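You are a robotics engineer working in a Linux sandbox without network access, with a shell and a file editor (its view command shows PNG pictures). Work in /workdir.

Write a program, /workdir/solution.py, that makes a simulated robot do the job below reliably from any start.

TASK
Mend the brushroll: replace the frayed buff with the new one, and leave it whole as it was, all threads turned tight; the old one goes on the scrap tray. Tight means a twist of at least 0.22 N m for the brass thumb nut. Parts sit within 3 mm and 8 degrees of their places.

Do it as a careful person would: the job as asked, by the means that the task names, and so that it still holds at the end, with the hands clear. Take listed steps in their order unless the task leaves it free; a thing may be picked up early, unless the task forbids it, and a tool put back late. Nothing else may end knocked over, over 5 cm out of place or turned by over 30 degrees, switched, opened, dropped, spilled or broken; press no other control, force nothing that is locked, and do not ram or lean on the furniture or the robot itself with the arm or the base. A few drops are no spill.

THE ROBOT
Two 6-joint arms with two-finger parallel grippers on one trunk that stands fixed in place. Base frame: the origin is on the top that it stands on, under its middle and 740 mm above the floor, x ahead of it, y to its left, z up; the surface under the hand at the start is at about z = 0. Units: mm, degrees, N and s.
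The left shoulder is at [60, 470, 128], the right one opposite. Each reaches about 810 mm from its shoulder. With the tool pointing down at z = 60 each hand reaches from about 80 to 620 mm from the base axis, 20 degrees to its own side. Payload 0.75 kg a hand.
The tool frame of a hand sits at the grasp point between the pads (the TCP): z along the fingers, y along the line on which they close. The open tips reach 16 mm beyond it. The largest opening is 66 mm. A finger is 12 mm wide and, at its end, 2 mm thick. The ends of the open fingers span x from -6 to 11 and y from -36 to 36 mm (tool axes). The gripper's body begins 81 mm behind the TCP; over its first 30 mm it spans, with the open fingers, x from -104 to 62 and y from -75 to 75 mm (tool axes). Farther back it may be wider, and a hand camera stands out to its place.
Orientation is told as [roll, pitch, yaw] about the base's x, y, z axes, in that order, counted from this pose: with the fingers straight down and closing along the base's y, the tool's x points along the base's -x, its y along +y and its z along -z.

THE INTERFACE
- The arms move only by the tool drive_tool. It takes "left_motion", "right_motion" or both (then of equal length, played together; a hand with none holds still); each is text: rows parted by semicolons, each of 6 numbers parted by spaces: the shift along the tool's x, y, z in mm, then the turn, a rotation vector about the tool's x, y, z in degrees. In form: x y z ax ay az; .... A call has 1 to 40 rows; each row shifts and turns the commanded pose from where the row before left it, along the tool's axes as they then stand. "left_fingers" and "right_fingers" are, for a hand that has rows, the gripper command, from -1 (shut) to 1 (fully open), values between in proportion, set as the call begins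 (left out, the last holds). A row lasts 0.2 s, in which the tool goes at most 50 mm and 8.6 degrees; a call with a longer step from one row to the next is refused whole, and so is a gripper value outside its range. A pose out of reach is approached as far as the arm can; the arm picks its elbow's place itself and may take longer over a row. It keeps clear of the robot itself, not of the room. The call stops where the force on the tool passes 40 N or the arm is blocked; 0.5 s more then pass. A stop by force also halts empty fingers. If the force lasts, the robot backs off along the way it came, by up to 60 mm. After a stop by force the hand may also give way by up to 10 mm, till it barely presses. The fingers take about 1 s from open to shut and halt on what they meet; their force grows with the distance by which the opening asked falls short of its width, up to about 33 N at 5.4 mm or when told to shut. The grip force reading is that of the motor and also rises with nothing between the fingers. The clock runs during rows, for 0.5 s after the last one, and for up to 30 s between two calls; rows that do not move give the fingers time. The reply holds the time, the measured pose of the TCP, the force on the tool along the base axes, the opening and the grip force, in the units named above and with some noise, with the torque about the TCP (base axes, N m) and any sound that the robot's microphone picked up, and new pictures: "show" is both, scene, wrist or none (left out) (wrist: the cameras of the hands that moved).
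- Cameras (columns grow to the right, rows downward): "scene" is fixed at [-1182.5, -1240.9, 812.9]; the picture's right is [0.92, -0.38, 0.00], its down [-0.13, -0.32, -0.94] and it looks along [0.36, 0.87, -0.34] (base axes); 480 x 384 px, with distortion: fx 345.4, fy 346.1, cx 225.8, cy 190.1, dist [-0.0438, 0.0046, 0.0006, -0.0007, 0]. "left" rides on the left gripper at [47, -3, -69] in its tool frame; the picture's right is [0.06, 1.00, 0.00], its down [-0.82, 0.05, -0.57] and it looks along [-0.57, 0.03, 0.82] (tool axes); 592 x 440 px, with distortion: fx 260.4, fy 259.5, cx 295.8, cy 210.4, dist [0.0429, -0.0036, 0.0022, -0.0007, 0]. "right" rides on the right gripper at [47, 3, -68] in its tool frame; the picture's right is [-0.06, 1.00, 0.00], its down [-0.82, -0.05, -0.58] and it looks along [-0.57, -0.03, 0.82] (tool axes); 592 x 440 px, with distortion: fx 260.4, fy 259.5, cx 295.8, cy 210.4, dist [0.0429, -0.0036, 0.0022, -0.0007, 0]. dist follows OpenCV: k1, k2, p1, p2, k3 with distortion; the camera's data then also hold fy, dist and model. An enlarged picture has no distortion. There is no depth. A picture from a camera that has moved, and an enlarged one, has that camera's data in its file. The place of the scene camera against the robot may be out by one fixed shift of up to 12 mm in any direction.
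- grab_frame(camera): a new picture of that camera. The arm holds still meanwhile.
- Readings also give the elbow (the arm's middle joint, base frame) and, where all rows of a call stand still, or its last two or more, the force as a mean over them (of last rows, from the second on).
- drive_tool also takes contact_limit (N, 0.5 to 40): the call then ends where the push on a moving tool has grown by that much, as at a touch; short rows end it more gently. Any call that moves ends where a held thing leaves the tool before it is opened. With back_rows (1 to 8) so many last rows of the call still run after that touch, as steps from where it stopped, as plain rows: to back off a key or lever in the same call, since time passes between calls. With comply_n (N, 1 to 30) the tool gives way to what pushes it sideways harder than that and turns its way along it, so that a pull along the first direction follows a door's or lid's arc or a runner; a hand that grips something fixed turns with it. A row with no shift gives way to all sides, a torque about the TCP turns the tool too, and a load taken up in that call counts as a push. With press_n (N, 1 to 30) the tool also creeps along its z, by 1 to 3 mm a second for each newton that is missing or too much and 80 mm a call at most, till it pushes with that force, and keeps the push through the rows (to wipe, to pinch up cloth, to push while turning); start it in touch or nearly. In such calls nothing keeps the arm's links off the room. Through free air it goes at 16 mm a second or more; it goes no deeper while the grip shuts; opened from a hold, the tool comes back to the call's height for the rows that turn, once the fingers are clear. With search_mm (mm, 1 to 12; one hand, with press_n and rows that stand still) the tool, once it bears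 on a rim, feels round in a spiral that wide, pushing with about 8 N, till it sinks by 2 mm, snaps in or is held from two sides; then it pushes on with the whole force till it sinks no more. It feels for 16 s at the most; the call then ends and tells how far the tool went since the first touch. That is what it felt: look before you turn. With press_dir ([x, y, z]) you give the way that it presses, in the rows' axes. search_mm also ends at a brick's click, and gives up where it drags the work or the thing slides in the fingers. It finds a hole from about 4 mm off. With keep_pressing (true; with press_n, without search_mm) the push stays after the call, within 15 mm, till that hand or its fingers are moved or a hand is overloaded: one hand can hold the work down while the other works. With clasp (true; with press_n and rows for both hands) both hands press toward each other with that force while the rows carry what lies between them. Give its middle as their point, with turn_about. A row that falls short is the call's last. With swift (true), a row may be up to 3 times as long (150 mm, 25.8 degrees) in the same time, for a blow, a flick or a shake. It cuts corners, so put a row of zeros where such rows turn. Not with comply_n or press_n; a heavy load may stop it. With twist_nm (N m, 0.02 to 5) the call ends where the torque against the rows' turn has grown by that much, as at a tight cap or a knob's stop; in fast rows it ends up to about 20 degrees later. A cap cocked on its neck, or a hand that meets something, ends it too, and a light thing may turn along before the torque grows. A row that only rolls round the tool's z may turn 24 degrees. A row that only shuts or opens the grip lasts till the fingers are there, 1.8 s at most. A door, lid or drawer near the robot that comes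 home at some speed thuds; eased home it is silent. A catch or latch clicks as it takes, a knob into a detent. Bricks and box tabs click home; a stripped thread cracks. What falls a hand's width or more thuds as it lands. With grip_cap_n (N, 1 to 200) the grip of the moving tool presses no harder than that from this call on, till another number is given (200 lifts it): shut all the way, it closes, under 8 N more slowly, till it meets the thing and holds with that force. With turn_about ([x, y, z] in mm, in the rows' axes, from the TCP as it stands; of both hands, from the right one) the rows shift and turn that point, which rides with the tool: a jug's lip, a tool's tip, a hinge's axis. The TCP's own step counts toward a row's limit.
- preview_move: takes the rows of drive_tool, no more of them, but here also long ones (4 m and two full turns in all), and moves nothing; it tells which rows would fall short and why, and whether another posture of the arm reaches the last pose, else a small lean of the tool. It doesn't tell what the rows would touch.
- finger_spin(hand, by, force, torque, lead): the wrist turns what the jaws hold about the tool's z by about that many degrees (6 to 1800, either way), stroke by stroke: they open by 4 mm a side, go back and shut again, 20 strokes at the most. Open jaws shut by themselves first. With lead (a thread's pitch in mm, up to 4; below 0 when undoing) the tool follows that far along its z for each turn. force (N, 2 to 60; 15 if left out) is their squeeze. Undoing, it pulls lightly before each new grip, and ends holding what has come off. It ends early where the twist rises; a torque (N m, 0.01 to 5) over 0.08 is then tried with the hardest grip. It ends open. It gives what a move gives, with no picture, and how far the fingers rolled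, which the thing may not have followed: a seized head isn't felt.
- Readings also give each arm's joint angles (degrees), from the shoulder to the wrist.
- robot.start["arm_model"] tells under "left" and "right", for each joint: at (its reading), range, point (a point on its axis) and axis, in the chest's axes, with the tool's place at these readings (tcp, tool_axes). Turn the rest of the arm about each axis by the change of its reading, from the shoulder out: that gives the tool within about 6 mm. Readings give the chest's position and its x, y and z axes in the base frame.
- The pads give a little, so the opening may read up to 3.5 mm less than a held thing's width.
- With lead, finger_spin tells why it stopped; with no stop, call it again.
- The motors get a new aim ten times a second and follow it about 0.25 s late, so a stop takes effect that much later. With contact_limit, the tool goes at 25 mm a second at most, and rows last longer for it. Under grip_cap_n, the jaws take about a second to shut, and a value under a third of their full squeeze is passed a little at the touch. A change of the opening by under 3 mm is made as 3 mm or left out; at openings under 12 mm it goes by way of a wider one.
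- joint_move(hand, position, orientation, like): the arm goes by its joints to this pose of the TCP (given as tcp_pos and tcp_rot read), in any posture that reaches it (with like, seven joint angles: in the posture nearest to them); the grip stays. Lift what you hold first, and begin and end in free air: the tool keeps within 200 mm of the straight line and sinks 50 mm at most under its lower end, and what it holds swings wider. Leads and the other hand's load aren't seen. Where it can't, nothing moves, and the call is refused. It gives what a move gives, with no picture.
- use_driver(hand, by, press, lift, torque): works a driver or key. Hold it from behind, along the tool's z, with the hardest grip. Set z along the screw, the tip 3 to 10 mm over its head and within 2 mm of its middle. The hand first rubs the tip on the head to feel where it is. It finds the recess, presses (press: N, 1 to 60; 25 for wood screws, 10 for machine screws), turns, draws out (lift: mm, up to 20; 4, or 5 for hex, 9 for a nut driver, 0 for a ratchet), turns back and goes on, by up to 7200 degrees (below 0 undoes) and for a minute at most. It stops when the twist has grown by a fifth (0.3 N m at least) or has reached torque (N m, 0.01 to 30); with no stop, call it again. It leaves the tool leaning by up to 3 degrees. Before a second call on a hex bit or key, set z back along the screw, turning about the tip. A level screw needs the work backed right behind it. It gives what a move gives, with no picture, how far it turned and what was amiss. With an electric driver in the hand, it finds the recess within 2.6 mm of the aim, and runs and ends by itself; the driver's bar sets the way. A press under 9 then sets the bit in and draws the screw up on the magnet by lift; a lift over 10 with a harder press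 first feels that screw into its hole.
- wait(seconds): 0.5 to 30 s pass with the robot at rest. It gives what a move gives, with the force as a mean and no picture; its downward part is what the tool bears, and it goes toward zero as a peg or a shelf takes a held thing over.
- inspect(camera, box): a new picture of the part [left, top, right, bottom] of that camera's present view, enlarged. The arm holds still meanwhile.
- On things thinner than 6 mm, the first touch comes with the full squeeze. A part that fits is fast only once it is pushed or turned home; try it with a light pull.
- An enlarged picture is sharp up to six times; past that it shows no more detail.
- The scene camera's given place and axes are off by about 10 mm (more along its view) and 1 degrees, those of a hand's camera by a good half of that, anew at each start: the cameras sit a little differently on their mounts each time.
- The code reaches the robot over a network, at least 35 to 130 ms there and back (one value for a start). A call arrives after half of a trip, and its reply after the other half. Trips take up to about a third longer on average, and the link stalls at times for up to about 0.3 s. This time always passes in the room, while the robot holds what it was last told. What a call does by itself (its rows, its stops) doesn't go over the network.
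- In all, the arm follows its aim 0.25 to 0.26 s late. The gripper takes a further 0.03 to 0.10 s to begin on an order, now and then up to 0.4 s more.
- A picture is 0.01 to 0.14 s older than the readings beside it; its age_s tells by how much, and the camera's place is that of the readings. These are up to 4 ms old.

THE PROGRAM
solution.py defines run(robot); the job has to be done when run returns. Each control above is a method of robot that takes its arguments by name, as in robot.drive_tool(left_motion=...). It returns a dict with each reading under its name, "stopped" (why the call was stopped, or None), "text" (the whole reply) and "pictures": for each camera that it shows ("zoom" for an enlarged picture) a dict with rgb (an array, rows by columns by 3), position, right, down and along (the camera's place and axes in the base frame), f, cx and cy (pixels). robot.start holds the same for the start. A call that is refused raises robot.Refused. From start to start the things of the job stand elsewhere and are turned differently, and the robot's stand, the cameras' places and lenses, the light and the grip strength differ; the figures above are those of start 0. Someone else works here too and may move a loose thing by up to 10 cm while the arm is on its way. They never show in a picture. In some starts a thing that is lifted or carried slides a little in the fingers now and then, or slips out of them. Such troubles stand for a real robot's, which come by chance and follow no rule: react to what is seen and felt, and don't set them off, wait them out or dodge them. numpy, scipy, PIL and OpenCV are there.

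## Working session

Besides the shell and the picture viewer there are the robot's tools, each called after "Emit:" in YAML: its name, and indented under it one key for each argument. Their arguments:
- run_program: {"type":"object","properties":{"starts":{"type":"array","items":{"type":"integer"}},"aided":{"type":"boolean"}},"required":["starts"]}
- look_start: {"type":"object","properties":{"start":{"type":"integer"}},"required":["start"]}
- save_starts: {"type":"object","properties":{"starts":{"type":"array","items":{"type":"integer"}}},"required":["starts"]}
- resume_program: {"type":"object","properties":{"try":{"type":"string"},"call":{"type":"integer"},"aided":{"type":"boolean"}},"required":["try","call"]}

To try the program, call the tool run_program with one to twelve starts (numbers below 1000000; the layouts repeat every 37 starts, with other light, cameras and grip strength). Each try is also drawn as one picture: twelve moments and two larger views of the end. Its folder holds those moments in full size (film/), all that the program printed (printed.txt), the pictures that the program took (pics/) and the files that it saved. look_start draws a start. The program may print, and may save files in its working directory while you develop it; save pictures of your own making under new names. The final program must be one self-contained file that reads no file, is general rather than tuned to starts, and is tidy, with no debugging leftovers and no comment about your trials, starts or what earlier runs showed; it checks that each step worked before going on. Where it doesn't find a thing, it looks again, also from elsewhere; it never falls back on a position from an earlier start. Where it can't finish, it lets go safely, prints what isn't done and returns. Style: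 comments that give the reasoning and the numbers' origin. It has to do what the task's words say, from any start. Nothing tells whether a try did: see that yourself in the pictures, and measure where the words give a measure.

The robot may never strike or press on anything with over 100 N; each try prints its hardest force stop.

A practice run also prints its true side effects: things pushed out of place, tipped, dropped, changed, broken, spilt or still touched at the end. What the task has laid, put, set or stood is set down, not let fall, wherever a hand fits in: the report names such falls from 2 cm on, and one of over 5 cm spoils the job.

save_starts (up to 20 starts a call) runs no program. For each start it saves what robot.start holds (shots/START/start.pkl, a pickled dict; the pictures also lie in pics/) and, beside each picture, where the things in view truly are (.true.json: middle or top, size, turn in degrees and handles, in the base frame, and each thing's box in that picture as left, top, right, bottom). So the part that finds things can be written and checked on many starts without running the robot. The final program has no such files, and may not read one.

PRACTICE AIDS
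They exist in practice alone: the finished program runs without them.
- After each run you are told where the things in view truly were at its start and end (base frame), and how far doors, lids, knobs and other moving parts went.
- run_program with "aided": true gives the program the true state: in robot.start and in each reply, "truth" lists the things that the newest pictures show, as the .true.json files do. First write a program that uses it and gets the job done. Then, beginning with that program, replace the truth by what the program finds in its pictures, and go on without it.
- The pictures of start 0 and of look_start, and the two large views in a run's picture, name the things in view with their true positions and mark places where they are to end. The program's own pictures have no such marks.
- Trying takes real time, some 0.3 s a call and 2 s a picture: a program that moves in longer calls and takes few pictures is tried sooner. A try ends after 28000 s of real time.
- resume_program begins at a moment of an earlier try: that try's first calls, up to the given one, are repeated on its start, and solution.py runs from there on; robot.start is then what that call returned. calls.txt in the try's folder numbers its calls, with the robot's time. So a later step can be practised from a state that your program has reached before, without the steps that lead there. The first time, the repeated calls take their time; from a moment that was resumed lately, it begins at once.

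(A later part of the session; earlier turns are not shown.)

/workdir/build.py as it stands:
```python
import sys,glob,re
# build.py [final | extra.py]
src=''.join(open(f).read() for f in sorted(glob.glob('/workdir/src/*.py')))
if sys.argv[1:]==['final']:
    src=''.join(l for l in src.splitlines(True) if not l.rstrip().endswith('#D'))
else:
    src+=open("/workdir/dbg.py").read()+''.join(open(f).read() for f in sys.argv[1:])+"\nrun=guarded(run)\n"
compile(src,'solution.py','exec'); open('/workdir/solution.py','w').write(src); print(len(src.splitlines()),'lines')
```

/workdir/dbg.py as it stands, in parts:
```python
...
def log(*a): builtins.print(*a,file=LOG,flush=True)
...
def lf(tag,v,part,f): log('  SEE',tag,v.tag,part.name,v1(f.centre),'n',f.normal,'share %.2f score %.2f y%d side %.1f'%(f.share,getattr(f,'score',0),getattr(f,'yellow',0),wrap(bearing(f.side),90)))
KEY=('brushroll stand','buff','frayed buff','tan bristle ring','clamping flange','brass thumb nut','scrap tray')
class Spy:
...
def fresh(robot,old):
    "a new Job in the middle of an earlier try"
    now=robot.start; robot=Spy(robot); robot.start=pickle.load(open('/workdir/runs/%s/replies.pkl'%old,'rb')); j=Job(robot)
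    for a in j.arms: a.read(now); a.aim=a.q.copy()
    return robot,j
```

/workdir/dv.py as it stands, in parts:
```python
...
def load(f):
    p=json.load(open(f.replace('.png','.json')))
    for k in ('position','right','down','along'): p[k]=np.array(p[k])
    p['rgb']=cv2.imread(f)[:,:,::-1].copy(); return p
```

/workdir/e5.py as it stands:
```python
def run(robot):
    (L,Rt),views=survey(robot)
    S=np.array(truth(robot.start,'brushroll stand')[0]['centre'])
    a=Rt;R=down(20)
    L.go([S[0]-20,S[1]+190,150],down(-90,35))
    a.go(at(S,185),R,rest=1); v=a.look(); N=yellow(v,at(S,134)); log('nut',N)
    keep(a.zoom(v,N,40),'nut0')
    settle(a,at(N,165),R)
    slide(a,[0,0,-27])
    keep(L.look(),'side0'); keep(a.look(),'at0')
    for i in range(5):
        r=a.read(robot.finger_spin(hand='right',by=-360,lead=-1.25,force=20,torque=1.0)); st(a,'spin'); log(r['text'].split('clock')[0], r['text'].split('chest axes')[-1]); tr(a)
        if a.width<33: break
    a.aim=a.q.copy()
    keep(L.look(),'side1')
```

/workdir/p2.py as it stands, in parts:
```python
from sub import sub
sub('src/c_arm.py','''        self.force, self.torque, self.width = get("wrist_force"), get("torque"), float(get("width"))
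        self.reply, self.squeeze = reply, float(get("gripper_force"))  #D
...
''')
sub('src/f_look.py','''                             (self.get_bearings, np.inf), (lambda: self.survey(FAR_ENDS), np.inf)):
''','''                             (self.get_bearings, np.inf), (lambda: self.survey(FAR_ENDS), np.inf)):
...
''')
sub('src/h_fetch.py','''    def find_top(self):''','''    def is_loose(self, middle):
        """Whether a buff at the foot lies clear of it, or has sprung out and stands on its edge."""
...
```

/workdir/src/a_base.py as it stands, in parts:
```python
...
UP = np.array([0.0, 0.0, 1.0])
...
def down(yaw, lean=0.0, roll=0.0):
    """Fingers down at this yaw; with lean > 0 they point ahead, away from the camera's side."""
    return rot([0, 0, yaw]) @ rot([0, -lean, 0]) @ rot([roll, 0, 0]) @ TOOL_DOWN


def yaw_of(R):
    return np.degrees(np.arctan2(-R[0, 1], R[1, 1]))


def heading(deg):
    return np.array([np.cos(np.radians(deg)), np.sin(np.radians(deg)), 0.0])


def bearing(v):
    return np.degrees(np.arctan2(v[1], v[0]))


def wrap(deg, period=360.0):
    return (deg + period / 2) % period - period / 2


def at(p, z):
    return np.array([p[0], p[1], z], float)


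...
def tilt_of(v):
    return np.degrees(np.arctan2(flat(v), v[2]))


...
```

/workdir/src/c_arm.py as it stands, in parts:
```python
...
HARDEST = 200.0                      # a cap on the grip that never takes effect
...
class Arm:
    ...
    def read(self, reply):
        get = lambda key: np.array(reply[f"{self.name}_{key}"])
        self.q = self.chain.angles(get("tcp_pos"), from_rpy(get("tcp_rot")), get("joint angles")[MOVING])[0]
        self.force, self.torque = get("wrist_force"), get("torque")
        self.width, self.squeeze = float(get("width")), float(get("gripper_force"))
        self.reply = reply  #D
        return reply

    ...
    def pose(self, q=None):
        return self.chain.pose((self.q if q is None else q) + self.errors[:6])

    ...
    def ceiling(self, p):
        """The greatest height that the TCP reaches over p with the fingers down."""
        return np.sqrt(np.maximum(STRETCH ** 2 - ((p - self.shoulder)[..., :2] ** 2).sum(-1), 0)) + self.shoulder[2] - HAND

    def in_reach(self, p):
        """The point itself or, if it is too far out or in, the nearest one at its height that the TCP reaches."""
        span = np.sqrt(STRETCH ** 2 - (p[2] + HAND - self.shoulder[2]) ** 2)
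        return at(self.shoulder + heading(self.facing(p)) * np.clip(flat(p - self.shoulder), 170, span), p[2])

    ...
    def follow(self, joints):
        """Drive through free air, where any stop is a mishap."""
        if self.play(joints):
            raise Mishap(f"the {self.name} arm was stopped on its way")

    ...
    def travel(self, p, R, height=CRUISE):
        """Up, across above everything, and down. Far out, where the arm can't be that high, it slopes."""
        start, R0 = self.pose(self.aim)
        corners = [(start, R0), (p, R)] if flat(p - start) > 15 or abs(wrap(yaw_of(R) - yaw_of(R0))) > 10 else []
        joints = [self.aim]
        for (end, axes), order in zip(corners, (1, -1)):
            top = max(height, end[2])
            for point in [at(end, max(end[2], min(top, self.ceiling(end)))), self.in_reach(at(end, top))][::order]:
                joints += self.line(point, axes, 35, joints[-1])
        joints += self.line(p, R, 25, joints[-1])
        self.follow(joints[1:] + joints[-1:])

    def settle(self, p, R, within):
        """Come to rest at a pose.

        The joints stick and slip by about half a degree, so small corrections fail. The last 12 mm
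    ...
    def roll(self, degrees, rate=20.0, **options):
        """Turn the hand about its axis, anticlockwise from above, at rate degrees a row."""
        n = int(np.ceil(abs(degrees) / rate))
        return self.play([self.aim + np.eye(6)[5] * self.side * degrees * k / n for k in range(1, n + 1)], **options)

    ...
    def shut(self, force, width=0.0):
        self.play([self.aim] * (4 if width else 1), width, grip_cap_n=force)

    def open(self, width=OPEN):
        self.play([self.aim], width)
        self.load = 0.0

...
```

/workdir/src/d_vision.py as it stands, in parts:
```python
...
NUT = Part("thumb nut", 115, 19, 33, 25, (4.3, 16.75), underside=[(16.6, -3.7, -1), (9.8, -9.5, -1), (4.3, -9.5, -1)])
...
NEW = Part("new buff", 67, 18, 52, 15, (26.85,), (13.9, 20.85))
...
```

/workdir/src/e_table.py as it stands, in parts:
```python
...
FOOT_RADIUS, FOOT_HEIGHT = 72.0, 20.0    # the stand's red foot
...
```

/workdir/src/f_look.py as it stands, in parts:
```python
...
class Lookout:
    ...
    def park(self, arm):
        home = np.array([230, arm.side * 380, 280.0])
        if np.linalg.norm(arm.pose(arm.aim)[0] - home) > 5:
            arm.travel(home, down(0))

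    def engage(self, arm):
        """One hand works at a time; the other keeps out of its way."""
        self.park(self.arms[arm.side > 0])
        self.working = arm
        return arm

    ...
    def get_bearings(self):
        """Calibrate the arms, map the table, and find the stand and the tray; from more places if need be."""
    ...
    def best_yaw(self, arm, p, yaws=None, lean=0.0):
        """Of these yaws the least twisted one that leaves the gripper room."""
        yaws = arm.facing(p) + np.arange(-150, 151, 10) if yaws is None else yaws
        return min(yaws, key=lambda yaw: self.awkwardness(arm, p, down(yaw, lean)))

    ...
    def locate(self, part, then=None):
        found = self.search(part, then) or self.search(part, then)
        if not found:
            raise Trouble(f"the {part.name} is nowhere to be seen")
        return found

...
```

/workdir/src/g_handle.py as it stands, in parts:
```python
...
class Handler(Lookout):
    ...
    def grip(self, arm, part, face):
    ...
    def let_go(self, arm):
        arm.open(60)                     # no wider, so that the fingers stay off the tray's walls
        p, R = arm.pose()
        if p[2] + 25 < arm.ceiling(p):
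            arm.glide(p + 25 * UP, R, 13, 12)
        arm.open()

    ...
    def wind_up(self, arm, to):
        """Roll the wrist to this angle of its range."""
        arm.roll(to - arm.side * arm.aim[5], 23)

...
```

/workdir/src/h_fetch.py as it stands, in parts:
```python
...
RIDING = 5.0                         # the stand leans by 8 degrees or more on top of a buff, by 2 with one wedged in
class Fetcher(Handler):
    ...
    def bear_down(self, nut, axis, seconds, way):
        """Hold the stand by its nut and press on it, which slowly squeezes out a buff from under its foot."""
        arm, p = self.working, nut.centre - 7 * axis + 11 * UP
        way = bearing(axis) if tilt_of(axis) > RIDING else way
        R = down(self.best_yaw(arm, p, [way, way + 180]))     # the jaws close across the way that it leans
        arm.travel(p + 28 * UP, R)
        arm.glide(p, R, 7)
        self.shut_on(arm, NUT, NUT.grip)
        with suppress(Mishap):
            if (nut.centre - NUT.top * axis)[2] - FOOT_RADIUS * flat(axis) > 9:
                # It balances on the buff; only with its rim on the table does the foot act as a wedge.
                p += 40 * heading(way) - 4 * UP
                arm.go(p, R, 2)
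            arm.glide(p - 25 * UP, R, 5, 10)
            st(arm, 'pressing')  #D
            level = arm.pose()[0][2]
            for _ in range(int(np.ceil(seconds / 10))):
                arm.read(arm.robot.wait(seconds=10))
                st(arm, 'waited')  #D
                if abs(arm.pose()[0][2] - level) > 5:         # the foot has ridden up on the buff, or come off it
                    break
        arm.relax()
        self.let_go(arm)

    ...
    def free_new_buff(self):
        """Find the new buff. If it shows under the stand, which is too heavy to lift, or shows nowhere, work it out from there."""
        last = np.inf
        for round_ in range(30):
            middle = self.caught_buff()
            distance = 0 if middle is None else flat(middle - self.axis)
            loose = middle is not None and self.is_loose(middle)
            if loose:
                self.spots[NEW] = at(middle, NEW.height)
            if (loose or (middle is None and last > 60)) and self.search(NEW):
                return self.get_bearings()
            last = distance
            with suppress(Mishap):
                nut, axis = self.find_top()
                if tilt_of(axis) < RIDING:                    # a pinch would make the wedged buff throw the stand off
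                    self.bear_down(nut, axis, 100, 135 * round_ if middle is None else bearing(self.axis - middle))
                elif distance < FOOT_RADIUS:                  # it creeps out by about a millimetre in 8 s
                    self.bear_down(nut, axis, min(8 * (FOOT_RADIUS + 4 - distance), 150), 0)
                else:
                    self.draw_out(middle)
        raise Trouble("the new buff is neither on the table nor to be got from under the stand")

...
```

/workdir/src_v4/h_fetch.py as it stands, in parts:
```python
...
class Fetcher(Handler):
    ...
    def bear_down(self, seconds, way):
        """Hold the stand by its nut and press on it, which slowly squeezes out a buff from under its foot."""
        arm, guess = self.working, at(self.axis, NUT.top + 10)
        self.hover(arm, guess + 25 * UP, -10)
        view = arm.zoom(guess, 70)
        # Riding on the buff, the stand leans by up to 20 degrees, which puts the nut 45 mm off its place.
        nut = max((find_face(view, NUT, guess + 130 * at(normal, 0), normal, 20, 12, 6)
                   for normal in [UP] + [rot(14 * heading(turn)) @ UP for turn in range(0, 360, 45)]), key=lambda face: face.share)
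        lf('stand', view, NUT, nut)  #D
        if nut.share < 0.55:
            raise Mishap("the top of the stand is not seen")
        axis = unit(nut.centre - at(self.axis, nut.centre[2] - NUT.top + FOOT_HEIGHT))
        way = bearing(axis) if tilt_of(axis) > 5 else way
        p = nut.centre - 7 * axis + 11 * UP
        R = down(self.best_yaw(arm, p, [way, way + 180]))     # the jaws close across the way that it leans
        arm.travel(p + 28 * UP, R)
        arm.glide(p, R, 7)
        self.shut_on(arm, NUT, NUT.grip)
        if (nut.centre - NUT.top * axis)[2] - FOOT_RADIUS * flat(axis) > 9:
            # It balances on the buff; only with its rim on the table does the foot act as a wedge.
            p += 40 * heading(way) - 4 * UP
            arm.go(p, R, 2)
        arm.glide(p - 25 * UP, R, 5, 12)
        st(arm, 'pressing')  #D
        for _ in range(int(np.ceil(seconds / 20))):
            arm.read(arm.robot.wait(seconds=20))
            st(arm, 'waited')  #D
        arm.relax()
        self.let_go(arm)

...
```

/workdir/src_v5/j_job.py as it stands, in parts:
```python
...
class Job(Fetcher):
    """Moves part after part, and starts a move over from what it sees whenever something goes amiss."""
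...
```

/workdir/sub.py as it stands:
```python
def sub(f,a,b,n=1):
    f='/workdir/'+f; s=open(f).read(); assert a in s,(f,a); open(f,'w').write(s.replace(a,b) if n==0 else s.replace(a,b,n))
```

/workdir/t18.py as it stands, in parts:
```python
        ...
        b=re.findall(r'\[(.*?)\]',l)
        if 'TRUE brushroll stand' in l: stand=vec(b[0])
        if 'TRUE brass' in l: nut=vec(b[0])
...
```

```bash
cd /workdir && cat > p3.py <<'EOF'
from sub import sub
sub('src/c_arm.py','''        self.follow(joints[1:] + joints[-1:])

''','''        self.follow(joints[1:] + joints[-1:])
        # Rows are relative, so the reckoning of the command can drift; in free air no joint lags by over a degree.
        self.aim = self.q + np.clip(self.aim - self.q, -1, 1)

''')
sub('src/f_look.py','arm.pose(arm.aim)[0] - home) > 5:','arm.pose(arm.aim)[0] - home) > 20:')
sub('src/h_fetch.py','''        arm, p = self.working, nut.centre - 7 * axis + 11 * UP
        way = bearing(axis) if tilt_of(axis) > RIDING else way
        R = down(self.best_yaw(arm, p, [way, way + 180]))     # the jaws close across the way that it leans
        arm.travel(p + 28 * UP, R)
''','''        p = nut.centre - 7 * axis + 11 * UP
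        arm = self.engage(max(self.arms, key=lambda arm: arm.ceiling(p + 15 * heading(way))))
        R = down(self.best_yaw(arm, p, [way, way + 180]))     # the jaws close across the way that the stand is to go
        arm.travel(arm.in_reach(p + 28 * UP), R)
''')
sub('src/h_fetch.py','''                p += 40 * heading(way) - 4 * UP
''','''                p = arm.in_reach(p + 40 * heading(way) - 4 * UP)
''')
sub('src/h_fetch.py','''        last = np.inf
''','''        last, lean = np.inf, 180.0
''')
sub('src/h_fetch.py','''                if tilt_of(axis) < RIDING:                    # a pinch would make the wedged buff throw the stand off
                    self.bear_down(nut, axis, 100, 135 * round_ if middle is None else bearing(self.axis - middle))
                elif distance < FOOT_RADIUS:                  # it creeps out by about a millimetre in 8 s
                    self.bear_down(nut, axis, min(8 * (FOOT_RADIUS + 4 - distance), 150), 0)
''','''                if tilt_of(axis) < RIDING and nut.centre[2] > NUT.top + NEW.height / 2:       # balanced on top of it
                    self.bear_down(nut, axis, 100, lean)
                elif tilt_of(axis) < RIDING:                  # a pinch would make the wedged buff throw the stand off
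                    lean = bearing(nut.normal)
                    self.bear_down(nut, axis, 100, 135 * round_ if middle is None else bearing(self.axis - middle))
                elif distance < FOOT_RADIUS:                  # it creeps out by about a millimetre in 8 s
                    self.bear_down(nut, axis, min(8 * (FOOT_RADIUS + 4 - distance), 150), bearing(axis))
''')
EOF
python p3.py; grep "^burst\|^STOPPED\|^run down" runs/040_start80/log.txt | tail -17 | cut -c1-110 | sed -n '1,3p;16,17p'
python - <<'EOF'
import pickle
s=pickle.load(open('/workdir/runs/040_start80/replies.pkl','rb'))
print([t for t in s['truth'] if 'nut' in t['name']])
EOF
cat > e25.py <<'EOF'
def run(robot):
    now=robot.start; robot,j=fresh(robot,'040_start80')
    a=min(j.arms,key=lambda a:a.pose()[0][2])
    def tr():
        T={t['name']:t for t in robot.grab_frame(camera='scene').get('truth',[])} if False else None
        return '%s/%s'%(robot.last.get('brass thumb nut',(0,0))[1],robot.last.get('brushroll stand',(0,0))[1])
    def series(tag,d,n):
        o=[]
        for _ in range(n):
            a.roll(d,abs(d)); o.append('%.2f@%s'%(a.torque[2],tr()))
        print(tag,' '.join(o).replace('.0/','/').replace('.0 ',' '),'F',a.force)
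    a.shut(HARDEST); print('shut',a.torque[2],tr(),a.force)
    series('undo',1.5,60)
    series('do',-1.5,80)
    for _ in range(4):
        a.read(robot.wait(seconds=1)); print(a.torque[2],tr(),end=' ')
    a.open(60)
EOF
python build.py e25.py
```

```text
run down c439 t=671 l [301.0 64.7 135.2] [0.1 -0.3 150.2] F [0.3 -0.8 0.3] Tz 0.06 w 32.6 18.1 lag [-0.2 -0.7 
run down c443 t=685 l [300.7 64.9 135.0] [-0.1 -0.4 149.9] F [-0.7 -0.1 -0.1] Tz 0.12 w 32.6 17.1 lag [-0.3 -0
STOPPED c447 t=697 l [299.6 62.7 134.3] [-0.1 -0.3 -126.9] F [-0.4 0.6 -0.6] Tz -0.29 w 32.6 17.2 lag [0.0 0.0
burst c499 t=749 l [303.0 63.6 135.4] [-0.1 -0.3 155.8] F [-0.6 -1.0 -0.1] Tz 0.43 w 32.2 30.1 lag [-0.1 0.3 0
burst c502 t=752 l [302.5 63.4 134.7] [0.0 -0.3 149.9] F [-0.3 -1.6 0.2] Tz 0.55 w 32.2 29.9 lag [-0.1 0.3 -0.
[{'name': 'brass thumb nut', 'centre': [296.0, 63.0, 124.0], 'size': [34.0, 34.0, 19.0], 'yaw': -71.0, 'tilt': 0, 'foot_top_z': [115.0, 134.0]}]
1602 lines
```

Emit:
resume_program:
  try: "040_start80"
  call: 503
  aided: true

```text
start 80: the program ran to its end; ended at 871 s after 146 calls; force stops 0; side effects: none; picture: runs/043_start80/film.png
truly, at the start (base frame, mm): brushroll stand middle [296.0, 63.0, 65.0], turned -71.0 degrees; black bristle ring middle [296.0, 63.0, 40.0], turned -71.0 degrees; black bristle ring middle [296.0, 63.0, 58.0], turned -71.0 degrees; buff middle [382.0, 187.0, 9.0], turned -89.0 degrees; tan bristle ring middle [296.0, 63.0, 94.0], turned -71.0 degrees; clamping flange middle [296.0, 63.0, 109.0], turned -71.0 degrees; brass thumb nut middle [296.0, 63.0, 124.0], turned -71.0 degrees; frayed buff middle [296.0, 63.0, 76.0], turned -71.0 degrees; scrap tray middle [220.0, -286.0, 12.0], turned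 -144.0 degrees; brushroll leaflet middle [532.0, 173.0, 133.0], turned -86.0 degrees; gift box leaflet middle [591.0, -288.0, 133.0], turned 94.0 degrees; moose cut-out middle [203.0, 410.0, 41.0], turned -86.0 degrees; forest cut-out middle [371.0, 444.0, 58.0], turned -86.0 degrees; fir cut-out middle [284.0, 468.0, 59.0], turned -86.0 degrees; shortbread middle [406.0, -456.0, 10.0], turned -1.0 degrees
truly, at the end (base frame, mm): brushroll stand middle [283.0, 68.0, 65.0], turned -81.0 degrees; black bristle ring middle [283.0, 68.0, 40.0], turned -81.0 degrees; black bristle ring middle [283.0, 68.0, 58.0], turned -81.0 degrees; buff middle [282.0, 68.0, 76.0], turned 9.0 degrees; tan bristle ring middle [283.0, 68.0, 94.0], turned -81.0 degrees; clamping flange middle [282.0, 68.0, 109.0], turned -82.0 degrees; brass thumb nut middle [283.0, 68.0, 124.0], turned -22.0 degrees; frayed buff middle [219.0, -286.0, 13.0], turned -118.0 degrees; scrap tray middle [219.0, -284.0, 12.0], turned -145.0 degrees; brushroll leaflet middle [532.0, 173.0, 133.0], turned -86.0 degrees; shortbread middle [406.0, -456.0, 10.0], turned -1.0 degrees; moose cut-out middle [203.0, 410.0, 41.0], turned -86.0 degrees; forest cut-out middle [371.0, 444.0, 58.0], turned -86.0 degrees; fir cut-out middle [284.0, 468.0, 59.0], turned -86.0 degrees; gift box leaflet middle [591.0, -288.0, 133.0], turned 94.0 degrees
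truly, parts that move: green gift box right front ear turns from 90 (shut) to 0 (open) degrees: -0 at the start, -0 to -0 on the way, -0 at the end
shut 0.04 -101.0/-72.0 [ 0.7 -0.8 -0.2]
undo -0.15@-101/-72 -0.18@-101/-72 -0.29@-101/-72 -0.29@-101/-72 -0.38@-101/-72 -0.40@-101/-72 -0.13@-99/-72 -0.08@-97/-72 -0.10@-96/-72 -0.09@-94/-72 -0.07@-93/-72 -0.11@-91/-72 -0.15@-90/-72 -0.09@-88/-72 -0.11@-87/-72 -0.09@-85/-72 -0.08@-84/-72 -0.10@-82/-72 -0.11@-81/-72 -0.09@-79/-72 -0.09@-78/-72 -0.08@-76/-72 -0.12@-75/-72 -0.08@-73/-72 -0.16@-72/-72 -0.07@-70/-72 -0.11@-69/-72 -0.08@-67/-72 -0.08@-66/-72 -0.11@-64/-72 -0.08@-63/-72 -0.05@-61/-72 -0.13@-59/-72 -0.08@-58/-72 -0.11@-56/-72 -0.08@-55/-72 -0.11@-54/-72 -0.08@-52/-72 -0.08@-50/-72 -0.08@-49/-72 -0.15@-47/-72 -0.08@-46/-72 -0.09@-44/-72 -0.08@-43/-72 -0.10@-41/-72 -0.08@-40/-72 -0.08@-38/-72 -0.12@-37/-72 -0.10@-35/-72 -0.09@-34/-72 -0.07@-32/-72 -0.06@-31/-72 -0.07@-29/-72 -0.11@-28/-72 -0.12@-26/-72 -0.11@-25/-72 -0.08@-23/-72 -0.09@-21/-72 -0.09@-20/-72 -0.10@-19/-72.0 F [0.1 0.2 3.9]
do 0.09@-19/-72 0.08@-20/-72 0.14@-22/-72 0.12@-23/-72 0.09@-25/-72 0.12@-26/-72 0.15@-28/-72 0.08@-29/-72 0.16@-31/-72 0.10@-33/-72 0.14@-34/-72 0.13@-35/-72 0.14@-37/-72 0.11@-38/-72 0.16@-40/-72 0.10@-41/-72 0.11@-43/-72 0.11@-44/-72 0.21@-45/-72 0.07@-47/-72 0.15@-49/-72 0.18@-50/-72 0.30@-51/-72 0.37@-52/-72 0.08@-54/-72 0.15@-55/-72 0.37@-55/-72 0.39@-55/-72 0.43@-56/-72 0.45@-57/-72 0.49@-58/-72 0.46@-58/-72 0.44@-58/-72 0.43@-58/-72 0.45@-59/-72 0.13@-59/-72 0.12@-59/-72 0.18@-59/-72 0.25@-59/-72 0.23@-59/-72 0.30@-59/-72 0.33@-59/-72 0.29@-60/-72 0.15@-61/-72 0.22@-62/-72 0.35@-63/-72 0.24@-64/-73 0.43@-64/-73 0.48@-65/-74 0.09@-65/-74 0.27@-66/-74 0.27@-67/-76 0.50@-67/-76 0.38@-67/-76 0.47@-68/-76 0.18@-69/-77 0.04@-69/-77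 0.03@-69/-77 0.12@-69/-77 0.13@-69/-77 0.12@-70/-78 0.16@-71/-80 0.11@-72/-80 0.11@-72/-81 0.20@-72/-81 0.25@-73/-81 0.22@-74/-83 0.28@-74/-83 0.27@-75/-83 0.31@-76/-83 0.12@-57/-81 -0.04@-3/-81 0.06@-3/-81 0.03@-2/-81 0.07@-2/-81 0.08@-2/-81 0.12@-2/-81 0.05@-2/-81 0.03@-2/-81 0.08@-2/-81.0 F [ 4.  -4.1  3.8]
0.09 -2.0/-81.0 0.05 -2.0/-81.0 0.06 -2.0/-81.0 0.11 -2.0/-81.0
```

```bash
cd /workdir && grep -l "finger_spin\|twist_nm" e*.py runs/*/solution.py 2>/dev/null | head -20 | tr '\n' ' '; echo; grep -l "finger_spin" runs/*/calls.txt | head; ls runs | head -40 | tr '\n' ' '; for d in $(grep -l "finger_spin" runs/*/calls.txt | head -3); do d=$(dirname $d); echo == $d; grep -i -h "spin\|rolled\|tight" $d/printed.txt $d/log.txt 2>/dev/null | cut -c1-300 | head -8; done
```

```text
e12.py e5.py runs/008_start1/solution.py runs/019_start4/solution.py runs/020_start4/solution.py runs/021_start4/solution.py runs/022_start4/solution.py runs/024_start1/solution.py runs/024_start3/solution.py runs/024_start5/solution.py runs/024_start6/solution.py runs/025_start0/solution.py runs/025_start2/solution.py runs/025_start22/solution.py runs/026_start0/solution.py runs/026_start22/solution.py runs/026_start30/solution.py runs/027_start30/solution.py runs/028_start11/solution.py runs/028_start22/solution.py 
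runs/008_start1/calls.txt
003_start12 004_start1 005_start1 005_start38 006_start3 007_start1 007_start2 008_start1 009_start1 010_start1 011_start11 011_start14 011_start22 011_start26 011_start29 011_start30 011_start31 011_start32 011_start35 012_start0 012_start22 012_start30 013_start41 013_start44 013_start47 013_start48 013_start49 013_start50 013_start51 013_start58 013_start62 013_start66 013_start67 013_start72 014_start4 014_start8 015_start4 016_start4 017_start4 018_start4 == runs/008_start1
spin t=128.4 right [235.2   -7.89 124.54] [ 0.33 -1.02 34.93] F [-0.4  0.8  0.4] T [0.   0.   0.06] w 66.0 0.1 lag [ 0.43 -2.01 -0.93  0.97  2.74 14.47] it turns too hard, or the strokes slip, at about 0.69 N m
fingers rolled: -202.0
spin t=198.2 right [232.89  -9.2  152.38] [ -1.88   0.03 139.49] F [-0.8 -4.  -1. ] T [ 0.03 -0.04 -0.05] w 66.0 0.0 lag [  0.07  -0.38   1.73   1.41  -0.81 118.66] the force on the tool changed by as much as was asked; the commanded pose is now the measured one
fingers rolled: -192.0
spin t=202.6 right [232.52  -9.58 153.86] [ -1.27   0.31 139.48] F [-1.4 -4.5 -1.8] T [ 0.01 -0.03  0.  ] w 0.0 26.4 lag [  0.02  -0.78   2.67   1.47  -2.02 118.6 ] the jaws are shut, and hold nothing
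fingers rolled: 0.0
```

```bash
cd /workdir && cat > e26.py <<'EOF'
import re
def setup(robot):
    robot,j=fresh(robot,'040_start80')
    txt=open('/workdir/runs/040_start80/log.txt').read()
    E=re.findall(r'\[([^]]*)\]',re.findall(r'^calib.*',txt,re.M)[-1])
    for a,e in zip(j.arms,E): a.errors=np.array(e.split(),float)
    j.axis=at(np.array(re.findall(r"SEE tip \S+ spindle's tip \[([^]]*)\]",txt)[-1].split(),float),0)
    a=min(j.arms,key=lambda a:a.pose()[0][2])
    rel=lambda:int(wrap(robot.last.get('brass thumb nut',(0,0))[1]-robot.last.get('brushroll stand',(0,0))[1]))
    note=lambda tag='':print('%s%.2f@%d'%(tag,a.torque[2],rel()),end=' ')
    def centre(w=0):
        a.open(46); j.wind_up(a,w); a.settle(at(j.axis,NUT.top+5),down(yaw_of(a.pose()[1])),1.0)
    def breakaway():
        a.shut(HARDEST); note('|| grip '); r0=rel()
        for _ in range(8):
            a.roll(2,2); note()
            if rel()-r0>=3: break
        a.roll(max(55-rel(),20),10); note('free '); print(robot.last['brushroll stand'][:2])
    return robot,j,a,rel,note,centre,breakaway
EOF
cat > e27.py <<'EOF'
def run(robot):
    robot,j,a,rel,note,centre,breakaway=setup(robot)
    centre(); breakaway()
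    for k,mode in enumerate('AAABBBCCCDDD'):
        print(mode,end=' '); centre(7*k)
        a.shut(20); a.roll(-150,10,twist_nm=0.15); note('stop ')
        if mode=='A':
            for _ in range(3): a.shut(HARDEST); note('g'); a.roll(-6,6); note(); a.open(40)
        if mode=='B':
            a.shut(HARDEST); note('g')
            for _ in range(3): a.roll(-6,6); note()
            a.open(40)
        if mode=='C':
            a.shut(HARDEST); note('g'); s=a.roll(-40,2,twist_nm=0.4); note('S' if s else ''); a.open(40)
        if mode=='D':
            a.open(40)
        note('open '); breakaway()
    a.open(60)
EOF
python build.py e26.py e27.py
```

```text
1622 lines
```

Emit:
resume_program:
  try: "040_start80"
  call: 503
  aided: true

```text
start 80: the program ran to its end; ended at 872 s after 96 calls; force stops 0; side effects: roll nut is still touched; picture: runs/044_start80/film.png
truly, at the start (base frame, mm): brushroll stand middle [296.0, 63.0, 65.0], turned -71.0 degrees; black bristle ring middle [296.0, 63.0, 40.0], turned -71.0 degrees; black bristle ring middle [296.0, 63.0, 58.0], turned -71.0 degrees; buff middle [382.0, 187.0, 9.0], turned -89.0 degrees; tan bristle ring middle [296.0, 63.0, 94.0], turned -71.0 degrees; clamping flange middle [296.0, 63.0, 109.0], turned -71.0 degrees; brass thumb nut middle [296.0, 63.0, 124.0], turned -71.0 degrees; frayed buff middle [296.0, 63.0, 76.0], turned -71.0 degrees; scrap tray middle [220.0, -286.0, 12.0], turned -144.0 degrees; brushroll leaflet middle [532.0, 173.0, 133.0], turned -86.0 degrees; gift box leaflet middle [591.0, -288.0, 133.0], turned 94.0 degrees; moose cut-out middle [203.0, 410.0, 41.0], turned -86.0 degrees; forest cut-out middle [371.0, 444.0, 58.0], turned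 -86.0 degrees; fir cut-out middle [284.0, 468.0, 59.0], turned -86.0 degrees; shortbread middle [406.0, -456.0, 10.0], turned -1.0 degrees
truly, at the end (base frame, mm): brushroll stand middle [269.0, 61.0, 65.0], turned -93.0 degrees; black bristle ring middle [269.0, 61.0, 40.0], turned -93.0 degrees; black bristle ring middle [269.0, 61.0, 58.0], turned -93.0 degrees; buff middle [269.0, 61.0, 76.0], turned -3.0 degrees; tan bristle ring middle [270.0, 61.0, 93.0], turned -93.0 degrees; clamping flange middle [269.0, 61.0, 108.0], turned -93.0 degrees; brass thumb nut middle [269.0, 61.0, 124.0], turned 177.0 degrees; frayed buff middle [219.0, -286.0, 13.0], turned -118.0 degrees; scrap tray middle [219.0, -284.0, 12.0], turned -145.0 degrees; brushroll leaflet middle [532.0, 173.0, 133.0], turned -86.0 degrees; shortbread middle [406.0, -456.0, 10.0], turned -1.0 degrees; moose cut-out middle [203.0, 410.0, 41.0], turned -86.0 degrees; forest cut-out middle [371.0, 444.0, 58.0], turned -86.0 degrees; fir cut-out middle [284.0, 468.0, 59.0], turned -86.0 degrees; gift box leaflet middle [591.0, -288.0, 133.0], turned 94.0 degrees
|| grip -0.07@-31 -0.09@-29 -0.10@-27 free -0.08@53 ([295.0, 64.0, 65.0], -72.0)
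A stop -0.26@-62 g-0.14@-62 0.56@-62 g0.15@-62 0.44@-62 g0.10@-62 0.34@-62 open 0.05@-62 || grip -0.01@-62 -0.37@-62 -0.39@-62 -0.36@-61 -0.26@-61 -0.27@-61 -0.23@-61 -0.23@-61 -0.10@-61 free -0.04@8 ([295.0, 63.0, 66.0], -72.0)
A stop -0.25@-23 g-0.22@-23 0.60@-23 g0.07@-24 0.51@-24 g0.32@-24 0.36@-27 open 0.07@-27 || grip 0.09@-27 -0.09@-26 -0.08@-24 free -0.09@54 ([295.0, 63.0, 65.0], -72.0)
A stop 0.08@-47 g0.06@-47 -0.02@-44 g0.00@-43 0.07@-43 g0.02@-43 0.08@-43 open 0.05@-44 || grip 0.06@-44 -0.05@-44 -0.04@-44 -0.06@-44 -0.05@-44 -0.07@-44 -0.05@-44 -0.08@-44 -0.03@-44 free -0.03@-44 ([291.0, 65.0, 65.0], -75.0)
B CRASH Mishap('the left hand has come down on something')
```

```bash
cd /workdir && cat > e28.py <<'EOF'
def tools(robot,j):
    L=lambda n:robot.last.get(n,([0,0,0],0))
    rel=lambda:int(wrap(L('brass thumb nut')[1]-L('brushroll stand')[1]))
    def note(a,tag=''): print('%s%.2f@%d%s'%(tag,a.torque[2],rel(),' HEARD' if 'heard' in a.reply['text'] else ''),end=' ')
    def fresh_grip():
        a,face=j.locate(NUT); j.axis=at(face.centre,0); j.grip(a,NUT,face); a.load=0; return a
    def zs(): return 'z%d/%d/%d st%d,%d,%d'%(*[L(n)[0][2] for n in ('brass thumb nut','clamping flange','tan bristle ring')],*L('brushroll stand')[0][:2],L('brushroll stand')[1])
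    def breakaway():
        a=fresh_grip(); note(a,'|| g'); a.shut(HARDEST); note(a,'G'); r0=rel()
        for _ in range(4):
            a.roll(2.5,2.5); note(a)
            if rel()-r0>=3: break
        a.open(40); a.shut(HARDEST)
        for _ in range(2): a.roll(8,8); note(a,'f')
        a.roll(100,20); note(a,'free '); j.let_go(a); print(zs())
    return rel,note,fresh_grip,zs,breakaway
def run(robot):
    robot=Spy(robot); j=Job(robot); j.get_bearings()
    rel,note,fresh_grip,zs,breakaway=tools(robot,j)
    print('orig',zs(),end=' '); breakaway()
    k=int(abs(j.axis[0]))//2%3
    for mode in ('ASF'*2)[k:k+3]:
        a=fresh_grip(); print(mode,end=' ')
        if mode=='S':
            r=a.read(robot.finger_spin(hand=a.name,by=300,force=20,torque=0.35,lead=1)); note(a,'spin '); print(r['stopped'],r.get('fingers rolled'),end=' ')
            a.aim=a.q.copy()
        else:
            a.open(46); j.wind_up(a,150); a.shut(20); a.roll(-280,10,twist_nm=0.15); note(a,'stop ')
        if mode=='A':
            for _ in range(8): a.shut(HARDEST); a.roll(-6,6); note(a); a.open(40)
        if mode=='F':
            for _ in range(3): a.shut(HARDEST); a.roll(-20,20); note(a); a.open(40)
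        j.let_go(a); note(a,'open '); print(zs(),end=' '); breakaway()
EOF
python build.py e28.py; grep -n "finger_spin" e5.py
```

```text
1618 lines
12:        r=a.read(robot.finger_spin(hand='right',by=-360,lead=-1.25,force=20,torque=1.0)); st(a,'spin'); log(r['text'].split('clock')[0], r['text'].split('chest axes')[-1]); tr(a)
```

Emit:
run_program:
  starts: [4,5,6,7]
  aided: true

```text
start 4: the program ran to its end; ended at 329 s after 215 calls; force stops 0; side effects: none; picture: runs/045_start4/film.png
truly, at the start (base frame, mm): brushroll stand middle [193.0, -90.0, 65.0], turned -89.0 degrees; black bristle ring middle [193.0, -90.0, 40.0], turned -89.0 degrees; black bristle ring middle [193.0, -90.0, 58.0], turned -89.0 degrees; buff middle [159.0, 35.0, 9.0], turned -81.0 degrees; tan bristle ring middle [193.0, -90.0, 94.0], turned -89.0 degrees; clamping flange middle [193.0, -90.0, 109.0], turned -89.0 degrees; brass thumb nut middle [193.0, -90.0, 124.0], turned -89.0 degrees; frayed buff middle [193.0, -90.0, 76.0], turned -89.0 degrees; scrap tray middle [367.0, -98.0, 12.0], turned -93.0 degrees; fir cut-out middle [259.0, 457.0, 59.0], turned -87.0 degrees; forest cut-out middle [346.0, 432.0, 58.0], turned -87.0 degrees; shortbread middle [371.0, -468.0, 10.0], turned -2.0 degrees; flameless candle middle [351.0, 603.0, 23.0], turned -87.0 degrees; forest scene leaflet middle [503.0, 641.0, 133.0], turned -87.0 degrees; slotted scene base middle [220.0, 625.0, 15.0], turned -87.0 degrees; gift box leaflet middle [558.0, -302.0, 133.0], turned 93.0 degrees
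truly, at the end (base frame, mm): brushroll stand middle [193.0, -90.0, 65.0], turned -89.0 degrees; black bristle ring middle [193.0, -90.0, 40.0], turned -89.0 degrees; black bristle ring middle [193.0, -90.0, 58.0], turned -89.0 degrees; buff middle [159.0, 35.0, 9.0], turned -81.0 degrees; tan bristle ring middle [193.0, -90.0, 94.0], turned -89.0 degrees; clamping flange middle [193.0, -90.0, 109.0], turned -89.0 degrees; brass thumb nut middle [193.0, -90.0, 125.0], turned -2.0 degrees; frayed buff middle [193.0, -90.0, 76.0], turned -89.0 degrees; scrap tray middle [367.0, -98.0, 12.0], turned -93.0 degrees; moose cut-out middle [178.0, 400.0, 41.0], turned -87.0 degrees; slotted scene base middle [220.0, 625.0, 15.0], turned -87.0 degrees; brushroll leaflet middle [543.0, 200.0, 133.0], turned -83.0 degrees; forest scene leaflet middle [503.0, 641.0, 133.0], turned -87.0 degrees; gift box leaflet middle [558.0, -302.0, 133.0], turned 93.0 degrees; shortbread middle [371.0, -468.0, 10.0], turned -2.0 degrees
orig z124/109/94 st193,-90,-89 || g0.10@0 G0.11@0 -0.08@0 -0.06@3 f-0.07@10 f-0.10@19 free -0.06@118 z125/109/94 st193,-90,-89
S spin -0.01@-70 the twist at the wrist rose to the torque asked for 155.0 open 0.01@-70 z124/109/94 st193,-90,-89 || g-0.07@-70 G-0.06@-70 -0.09@-68 -0.06@-65 f-0.06@-57 f-0.10@-49 free -0.11@51 z124/109/94 st193,-90,-89
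F stop -0.31@-6 0.40@-17 0.43@-33 0.33@-34 open 0.03@-34 z124/109/94 st193,-90,-89 || g0.00@-34 G-0.06@-34 -0.16@-32 -0.11@-30 f-0.61@-29 f-0.10@-20 free -0.07@80 z125/109/94 st193,-90,-89
A stop -0.25@0 0.34@-4 0.42@-8 0.09@-13 0.55@-17 0.57@-18 0.50@-20 0.09@-24 0.09@-28 open 0.03@-28 z124/109/94 st193,-90,-89 || g0.10@-28 G0.07@-28 -0.08@-26 -0.07@-24 f-0.07@-21 f-0.05@-13 free -0.06@87 z125/109/94 st193,-90,-89

start 5: the program ran to its end; ended at 360 s after 213 calls; force stops 0; side effects: none; picture: runs/045_start5/film.png
truly, at the start (base frame, mm): brushroll stand middle [155.0, 127.0, 65.0], turned -108.0 degrees; buff middle [248.0, 161.0, 9.0], turned -61.0 degrees; scrap tray middle [230.0, -74.0, 12.0], turned 136.0 degrees; fir cut-out middle [290.0, 471.0, 59.0], turned -86.0 degrees; moose cut-out middle [209.0, 412.0, 41.0], turned -86.0 degrees; forest cut-out middle [377.0, 447.0, 58.0], turned -86.0 degrees; shortbread middle [414.0, -453.0, 10.0], turned -1.0 degrees; slotted scene base middle [248.0, 638.0, 15.0], turned -86.0 degrees; flameless candle middle [380.0, 617.0, 23.0], turned -86.0 degrees; forest scene leaflet middle [531.0, 658.0, 133.0], turned -86.0 degrees; brushroll leaflet middle [541.0, 206.0, 133.0], turned -91.0 degrees; gift box leaflet middle [599.0, -284.0, 133.0], turned 94.0 degrees
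truly, at the end (base frame, mm): brushroll stand middle [152.0, 127.0, 65.0], turned -111.0 degrees; black bristle ring middle [152.0, 127.0, 40.0], turned -111.0 degrees; black bristle ring middle [152.0, 127.0, 58.0], turned -111.0 degrees; buff middle [248.0, 161.0, 9.0], turned -61.0 degrees; tan bristle ring middle [152.0, 127.0, 94.0], turned -111.0 degrees; clamping flange middle [152.0, 127.0, 109.0], turned -111.0 degrees; brass thumb nut middle [152.0, 127.0, 125.0], turned -42.0 degrees; frayed buff middle [152.0, 127.0, 76.0], turned -111.0 degrees; scrap tray middle [230.0, -74.0, 12.0], turned 136.0 degrees; moose cut-out middle [209.0, 412.0, 41.0], turned -86.0 degrees; shortbread middle [414.0, -453.0, 10.0], turned -1.0 degrees; brushroll leaflet middle [541.0, 206.0, 133.0], turned -91.0 degrees; forest cut-out middle [377.0, 447.0, 58.0], turned -86.0 degrees; gift box leaflet middle [599.0, -284.0, 133.0], turned 94.0 degrees
orig z124/109/94 st155,127,-108 || g-0.03@0 G0.00@0 -0.12@2 -0.12@4 f-0.09@12 f-0.10@20 free -0.09@120 z125/109/94 st155,127,-108
A stop -0.23@-1 0.17@-6 0.40@-9 0.33@-9 0.19@-9 0.43@-9 0.52@-13 0.55@-16 0.49@-18 open -0.05@-18 z124/109/94 st155,127,-108 || g-0.02@-18 G-0.02@-18 -0.10@-16 -0.06@-14 f-0.12@-6 f-0.12@2 free -0.08@102 z125/109/94 st155,127,-108
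S spin -0.02@-162 the twist at the wrist rose to the torque asked for 270.0 open -0.02@-162 z124/109/94 st152,127,-110 || g-0.04@-162 G0.01@-162 -0.20@-160 -0.20@-158 f-0.06@-150 f-0.09@-142 free -0.11@-42 z124/109/94 st152,127,-110
F stop -0.30@-44 0.51@-49 0.47@-52 0.35@-52 open 0.03@-52 z124/109/94 st152,127,-111 || g-0.04@-52 G-0.03@-52 -0.11@-50 -0.13@-47 f-0.06@-39 f-0.07@-32 free -0.10@69 z125/109/94 st152,127,-111

start 6: the program ran to its end; ended at 415 s after 224 calls; force stops 0; side effects: none; picture: runs/045_start6/film.png
truly, at the start (base frame, mm): brushroll stand middle [296.0, 63.0, 65.0], turned -71.0 degrees; black bristle ring middle [296.0, 63.0, 40.0], turned -71.0 degrees; black bristle ring middle [296.0, 63.0, 58.0], turned -71.0 degrees; buff middle [382.0, 188.0, 9.0], turned -89.0 degrees; tan bristle ring middle [296.0, 63.0, 94.0], turned -71.0 degrees; clamping flange middle [296.0, 63.0, 109.0], turned -71.0 degrees; brass thumb nut middle [296.0, 63.0, 124.0], turned -71.0 degrees; frayed buff middle [296.0, 63.0, 76.0], turned -71.0 degrees; scrap tray middle [220.0, -285.0, 12.0], turned -144.0 degrees; brushroll leaflet middle [532.0, 173.0, 133.0], turned -86.0 degrees; moose cut-out middle [202.0, 410.0, 41.0], turned -86.0 degrees; forest cut-out middle [370.0, 444.0, 58.0], turned -86.0 degrees; fir cut-out middle [284.0, 468.0, 59.0], turned -86.0 degrees; gift box leaflet middle [591.0, -287.0, 133.0], turned 94.0 degrees
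truly, at the end (base frame, mm): brushroll stand middle [295.0, 63.0, 65.0], turned -72.0 degrees; black bristle ring middle [295.0, 63.0, 40.0], turned -72.0 degrees; black bristle ring middle [295.0, 63.0, 58.0], turned -72.0 degrees; buff middle [382.0, 188.0, 9.0], turned -89.0 degrees; tan bristle ring middle [295.0, 63.0, 94.0], turned -72.0 degrees; clamping flange middle [295.0, 64.0, 109.0], turned -74.0 degrees; brass thumb nut middle [295.0, 63.0, 125.0], turned 13.0 degrees; frayed buff middle [295.0, 63.0, 76.0], turned -72.0 degrees; scrap tray middle [220.0, -285.0, 12.0], turned -144.0 degrees; brushroll leaflet middle [532.0, 173.0, 133.0], turned -86.0 degrees; shortbread middle [406.0, -456.0, 10.0], turned -1.0 degrees; moose cut-out middle [202.0, 410.0, 41.0], turned -86.0 degrees; forest cut-out middle [370.0, 444.0, 58.0], turned -86.0 degrees; fir cut-out middle [284.0, 468.0, 59.0], turned -86.0 degrees; gift box leaflet middle [591.0, -287.0, 133.0], turned 94.0 degrees
orig z124/109/94 st296,63,-71 || g0.04@0 G0.04@0 -0.10@2 -0.13@5 f-0.11@12 f-0.07@20 free -0.09@120 z125/109/94 st296,63,-71
S spin -0.07@0 the twist at the wrist rose to the torque asked for 175.0 open 0.00@0 z124/109/94 st295,63,-71 || g0.06@0 G0.02@0 -0.06@2 -0.10@4 f-0.09@12 f-0.12@20 free -0.10@119 z125/109/94 st295,63,-71
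F stop -0.19@-1 0.56@-12 0.41@-29 0.52@-29 open -0.01@-29 z124/109/94 st295,63,-72 || g0.06@-29 G0.05@-29 -0.27@-29 -0.15@-28 -0.09@-25 f-0.53@-24 f-0.06@-15 free -0.09@85 z125/109/94 st295,63,-72
A stop -0.26@3 0.39@0 0.45@-5 0.60@-10 0.67@-13 0.48@-13 0.33@-13 0.11@-19 0.19@-19 open -0.02@-19 z124/109/94 st295,63,-72 || g0.02@-19 G0.02@-19 -0.06@-17 -0.12@-14 f-0.11@-14 f-0.37@-14 free -0.07@85 z125/109/94 st295,63,-72

start 7: the program ran to its end; ended at 358 s after 231 calls; force stops 0; side effects: none; picture: runs/045_start7/film.png
truly, at the start (base frame, mm): brushroll stand middle [298.0, -69.0, 65.0], turned -46.0 degrees; black bristle ring middle [298.0, -69.0, 40.0], turned -46.0 degrees; black bristle ring middle [298.0, -69.0, 58.0], turned -46.0 degrees; buff middle [360.0, 33.0, 9.0], turned -75.0 degrees; tan bristle ring middle [298.0, -69.0, 94.0], turned -46.0 degrees; clamping flange middle [298.0, -69.0, 109.0], turned -46.0 degrees; brass thumb nut middle [298.0, -69.0, 124.0], turned -46.0 degrees; frayed buff middle [298.0, -69.0, 76.0], turned -46.0 degrees; scrap tray middle [76.0, -182.0, 12.0], turned 148.0 degrees; gift box leaflet middle [534.0, -435.0, 133.0], turned 85.0 degrees; brushroll leaflet middle [539.0, 49.0, 133.0], turned -97.0 degrees; shortbread middle [324.0, -571.0, 10.0], turned -10.0 degrees; moose cut-out middle [265.0, 316.0, 41.0], turned -95.0 degrees; forest cut-out middle [436.0, 322.0, 58.0], turned -95.0 degrees; fir cut-out middle [355.0, 360.0, 59.0], turned -95.0 degrees
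truly, at the end (base frame, mm): brushroll stand middle [302.0, -75.0, 65.0], turned -53.0 degrees; black bristle ring middle [302.0, -75.0, 40.0], turned -57.0 degrees; black bristle ring middle [302.0, -75.0, 58.0], turned -57.0 degrees; buff middle [360.0, 33.0, 9.0], turned -75.0 degrees; tan bristle ring middle [302.0, -75.0, 94.0], turned -58.0 degrees; clamping flange middle [303.0, -75.0, 109.0], turned -56.0 degrees; brass thumb nut middle [302.0, -75.0, 125.0], turned 14.0 degrees; frayed buff middle [302.0, -75.0, 76.0], turned -57.0 degrees; scrap tray middle [76.0, -182.0, 12.0], turned 148.0 degrees; fir cut-out middle [355.0, 360.0, 59.0], turned -95.0 degrees; brushroll leaflet middle [539.0, 49.0, 133.0], turned -97.0 degrees; forest cut-out middle [436.0, 322.0, 58.0], turned -95.0 degrees; slotted scene base middle [341.0, 532.0, 15.0], turned -95.0 degrees; gift box leaflet middle [534.0, -435.0, 133.0], turned 85.0 degrees
orig z124/109/94 st298,-69,-46 || g-0.03@0 G-0.02@0 -0.06@2 -0.06@4 f-0.07@12 f-0.09@20 free -0.05@119 z125/109/94 st298,-69,-46
A stop -0.29@-4 0.40@-7 0.52@-12 0.64@-16 0.45@-16 0.35@-16 0.21@-16 0.20@-16 0.14@-19 open 0.01@-19 z124/109/94 st298,-69,-46 || g0.01@-19 G0.04@-19 -0.20@-18 -0.10@-15 f-0.31@-15 f-0.28@-10 free -0.08@90 z125/109/94 st298,-69,-46
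S spin -0.03@-54 the twist at the wrist rose to the torque asked for 232.0 open -0.01@-54 z124/109/94 st302,-76,-53 || g0.00@-54 G0.00@-54 -0.52@-54 -0.62@-53 -0.54@-53 -0.32@-50 f-0.14@-43 f-0.12@-35 free -0.06@66 z125/109/94 st302,-76,-53
F stop -0.22@4 0.51@-10 0.20@-22 0.16@-35 open 0.03@-36 z124/109/94 st302,-75,-53 || g0.04@-36 G0.07@-36 -0.20@-34 -0.17@-31 f-0.22@-31 f-0.31@-31 free -0.09@66 z125/109/94 st302,-75,-53
```

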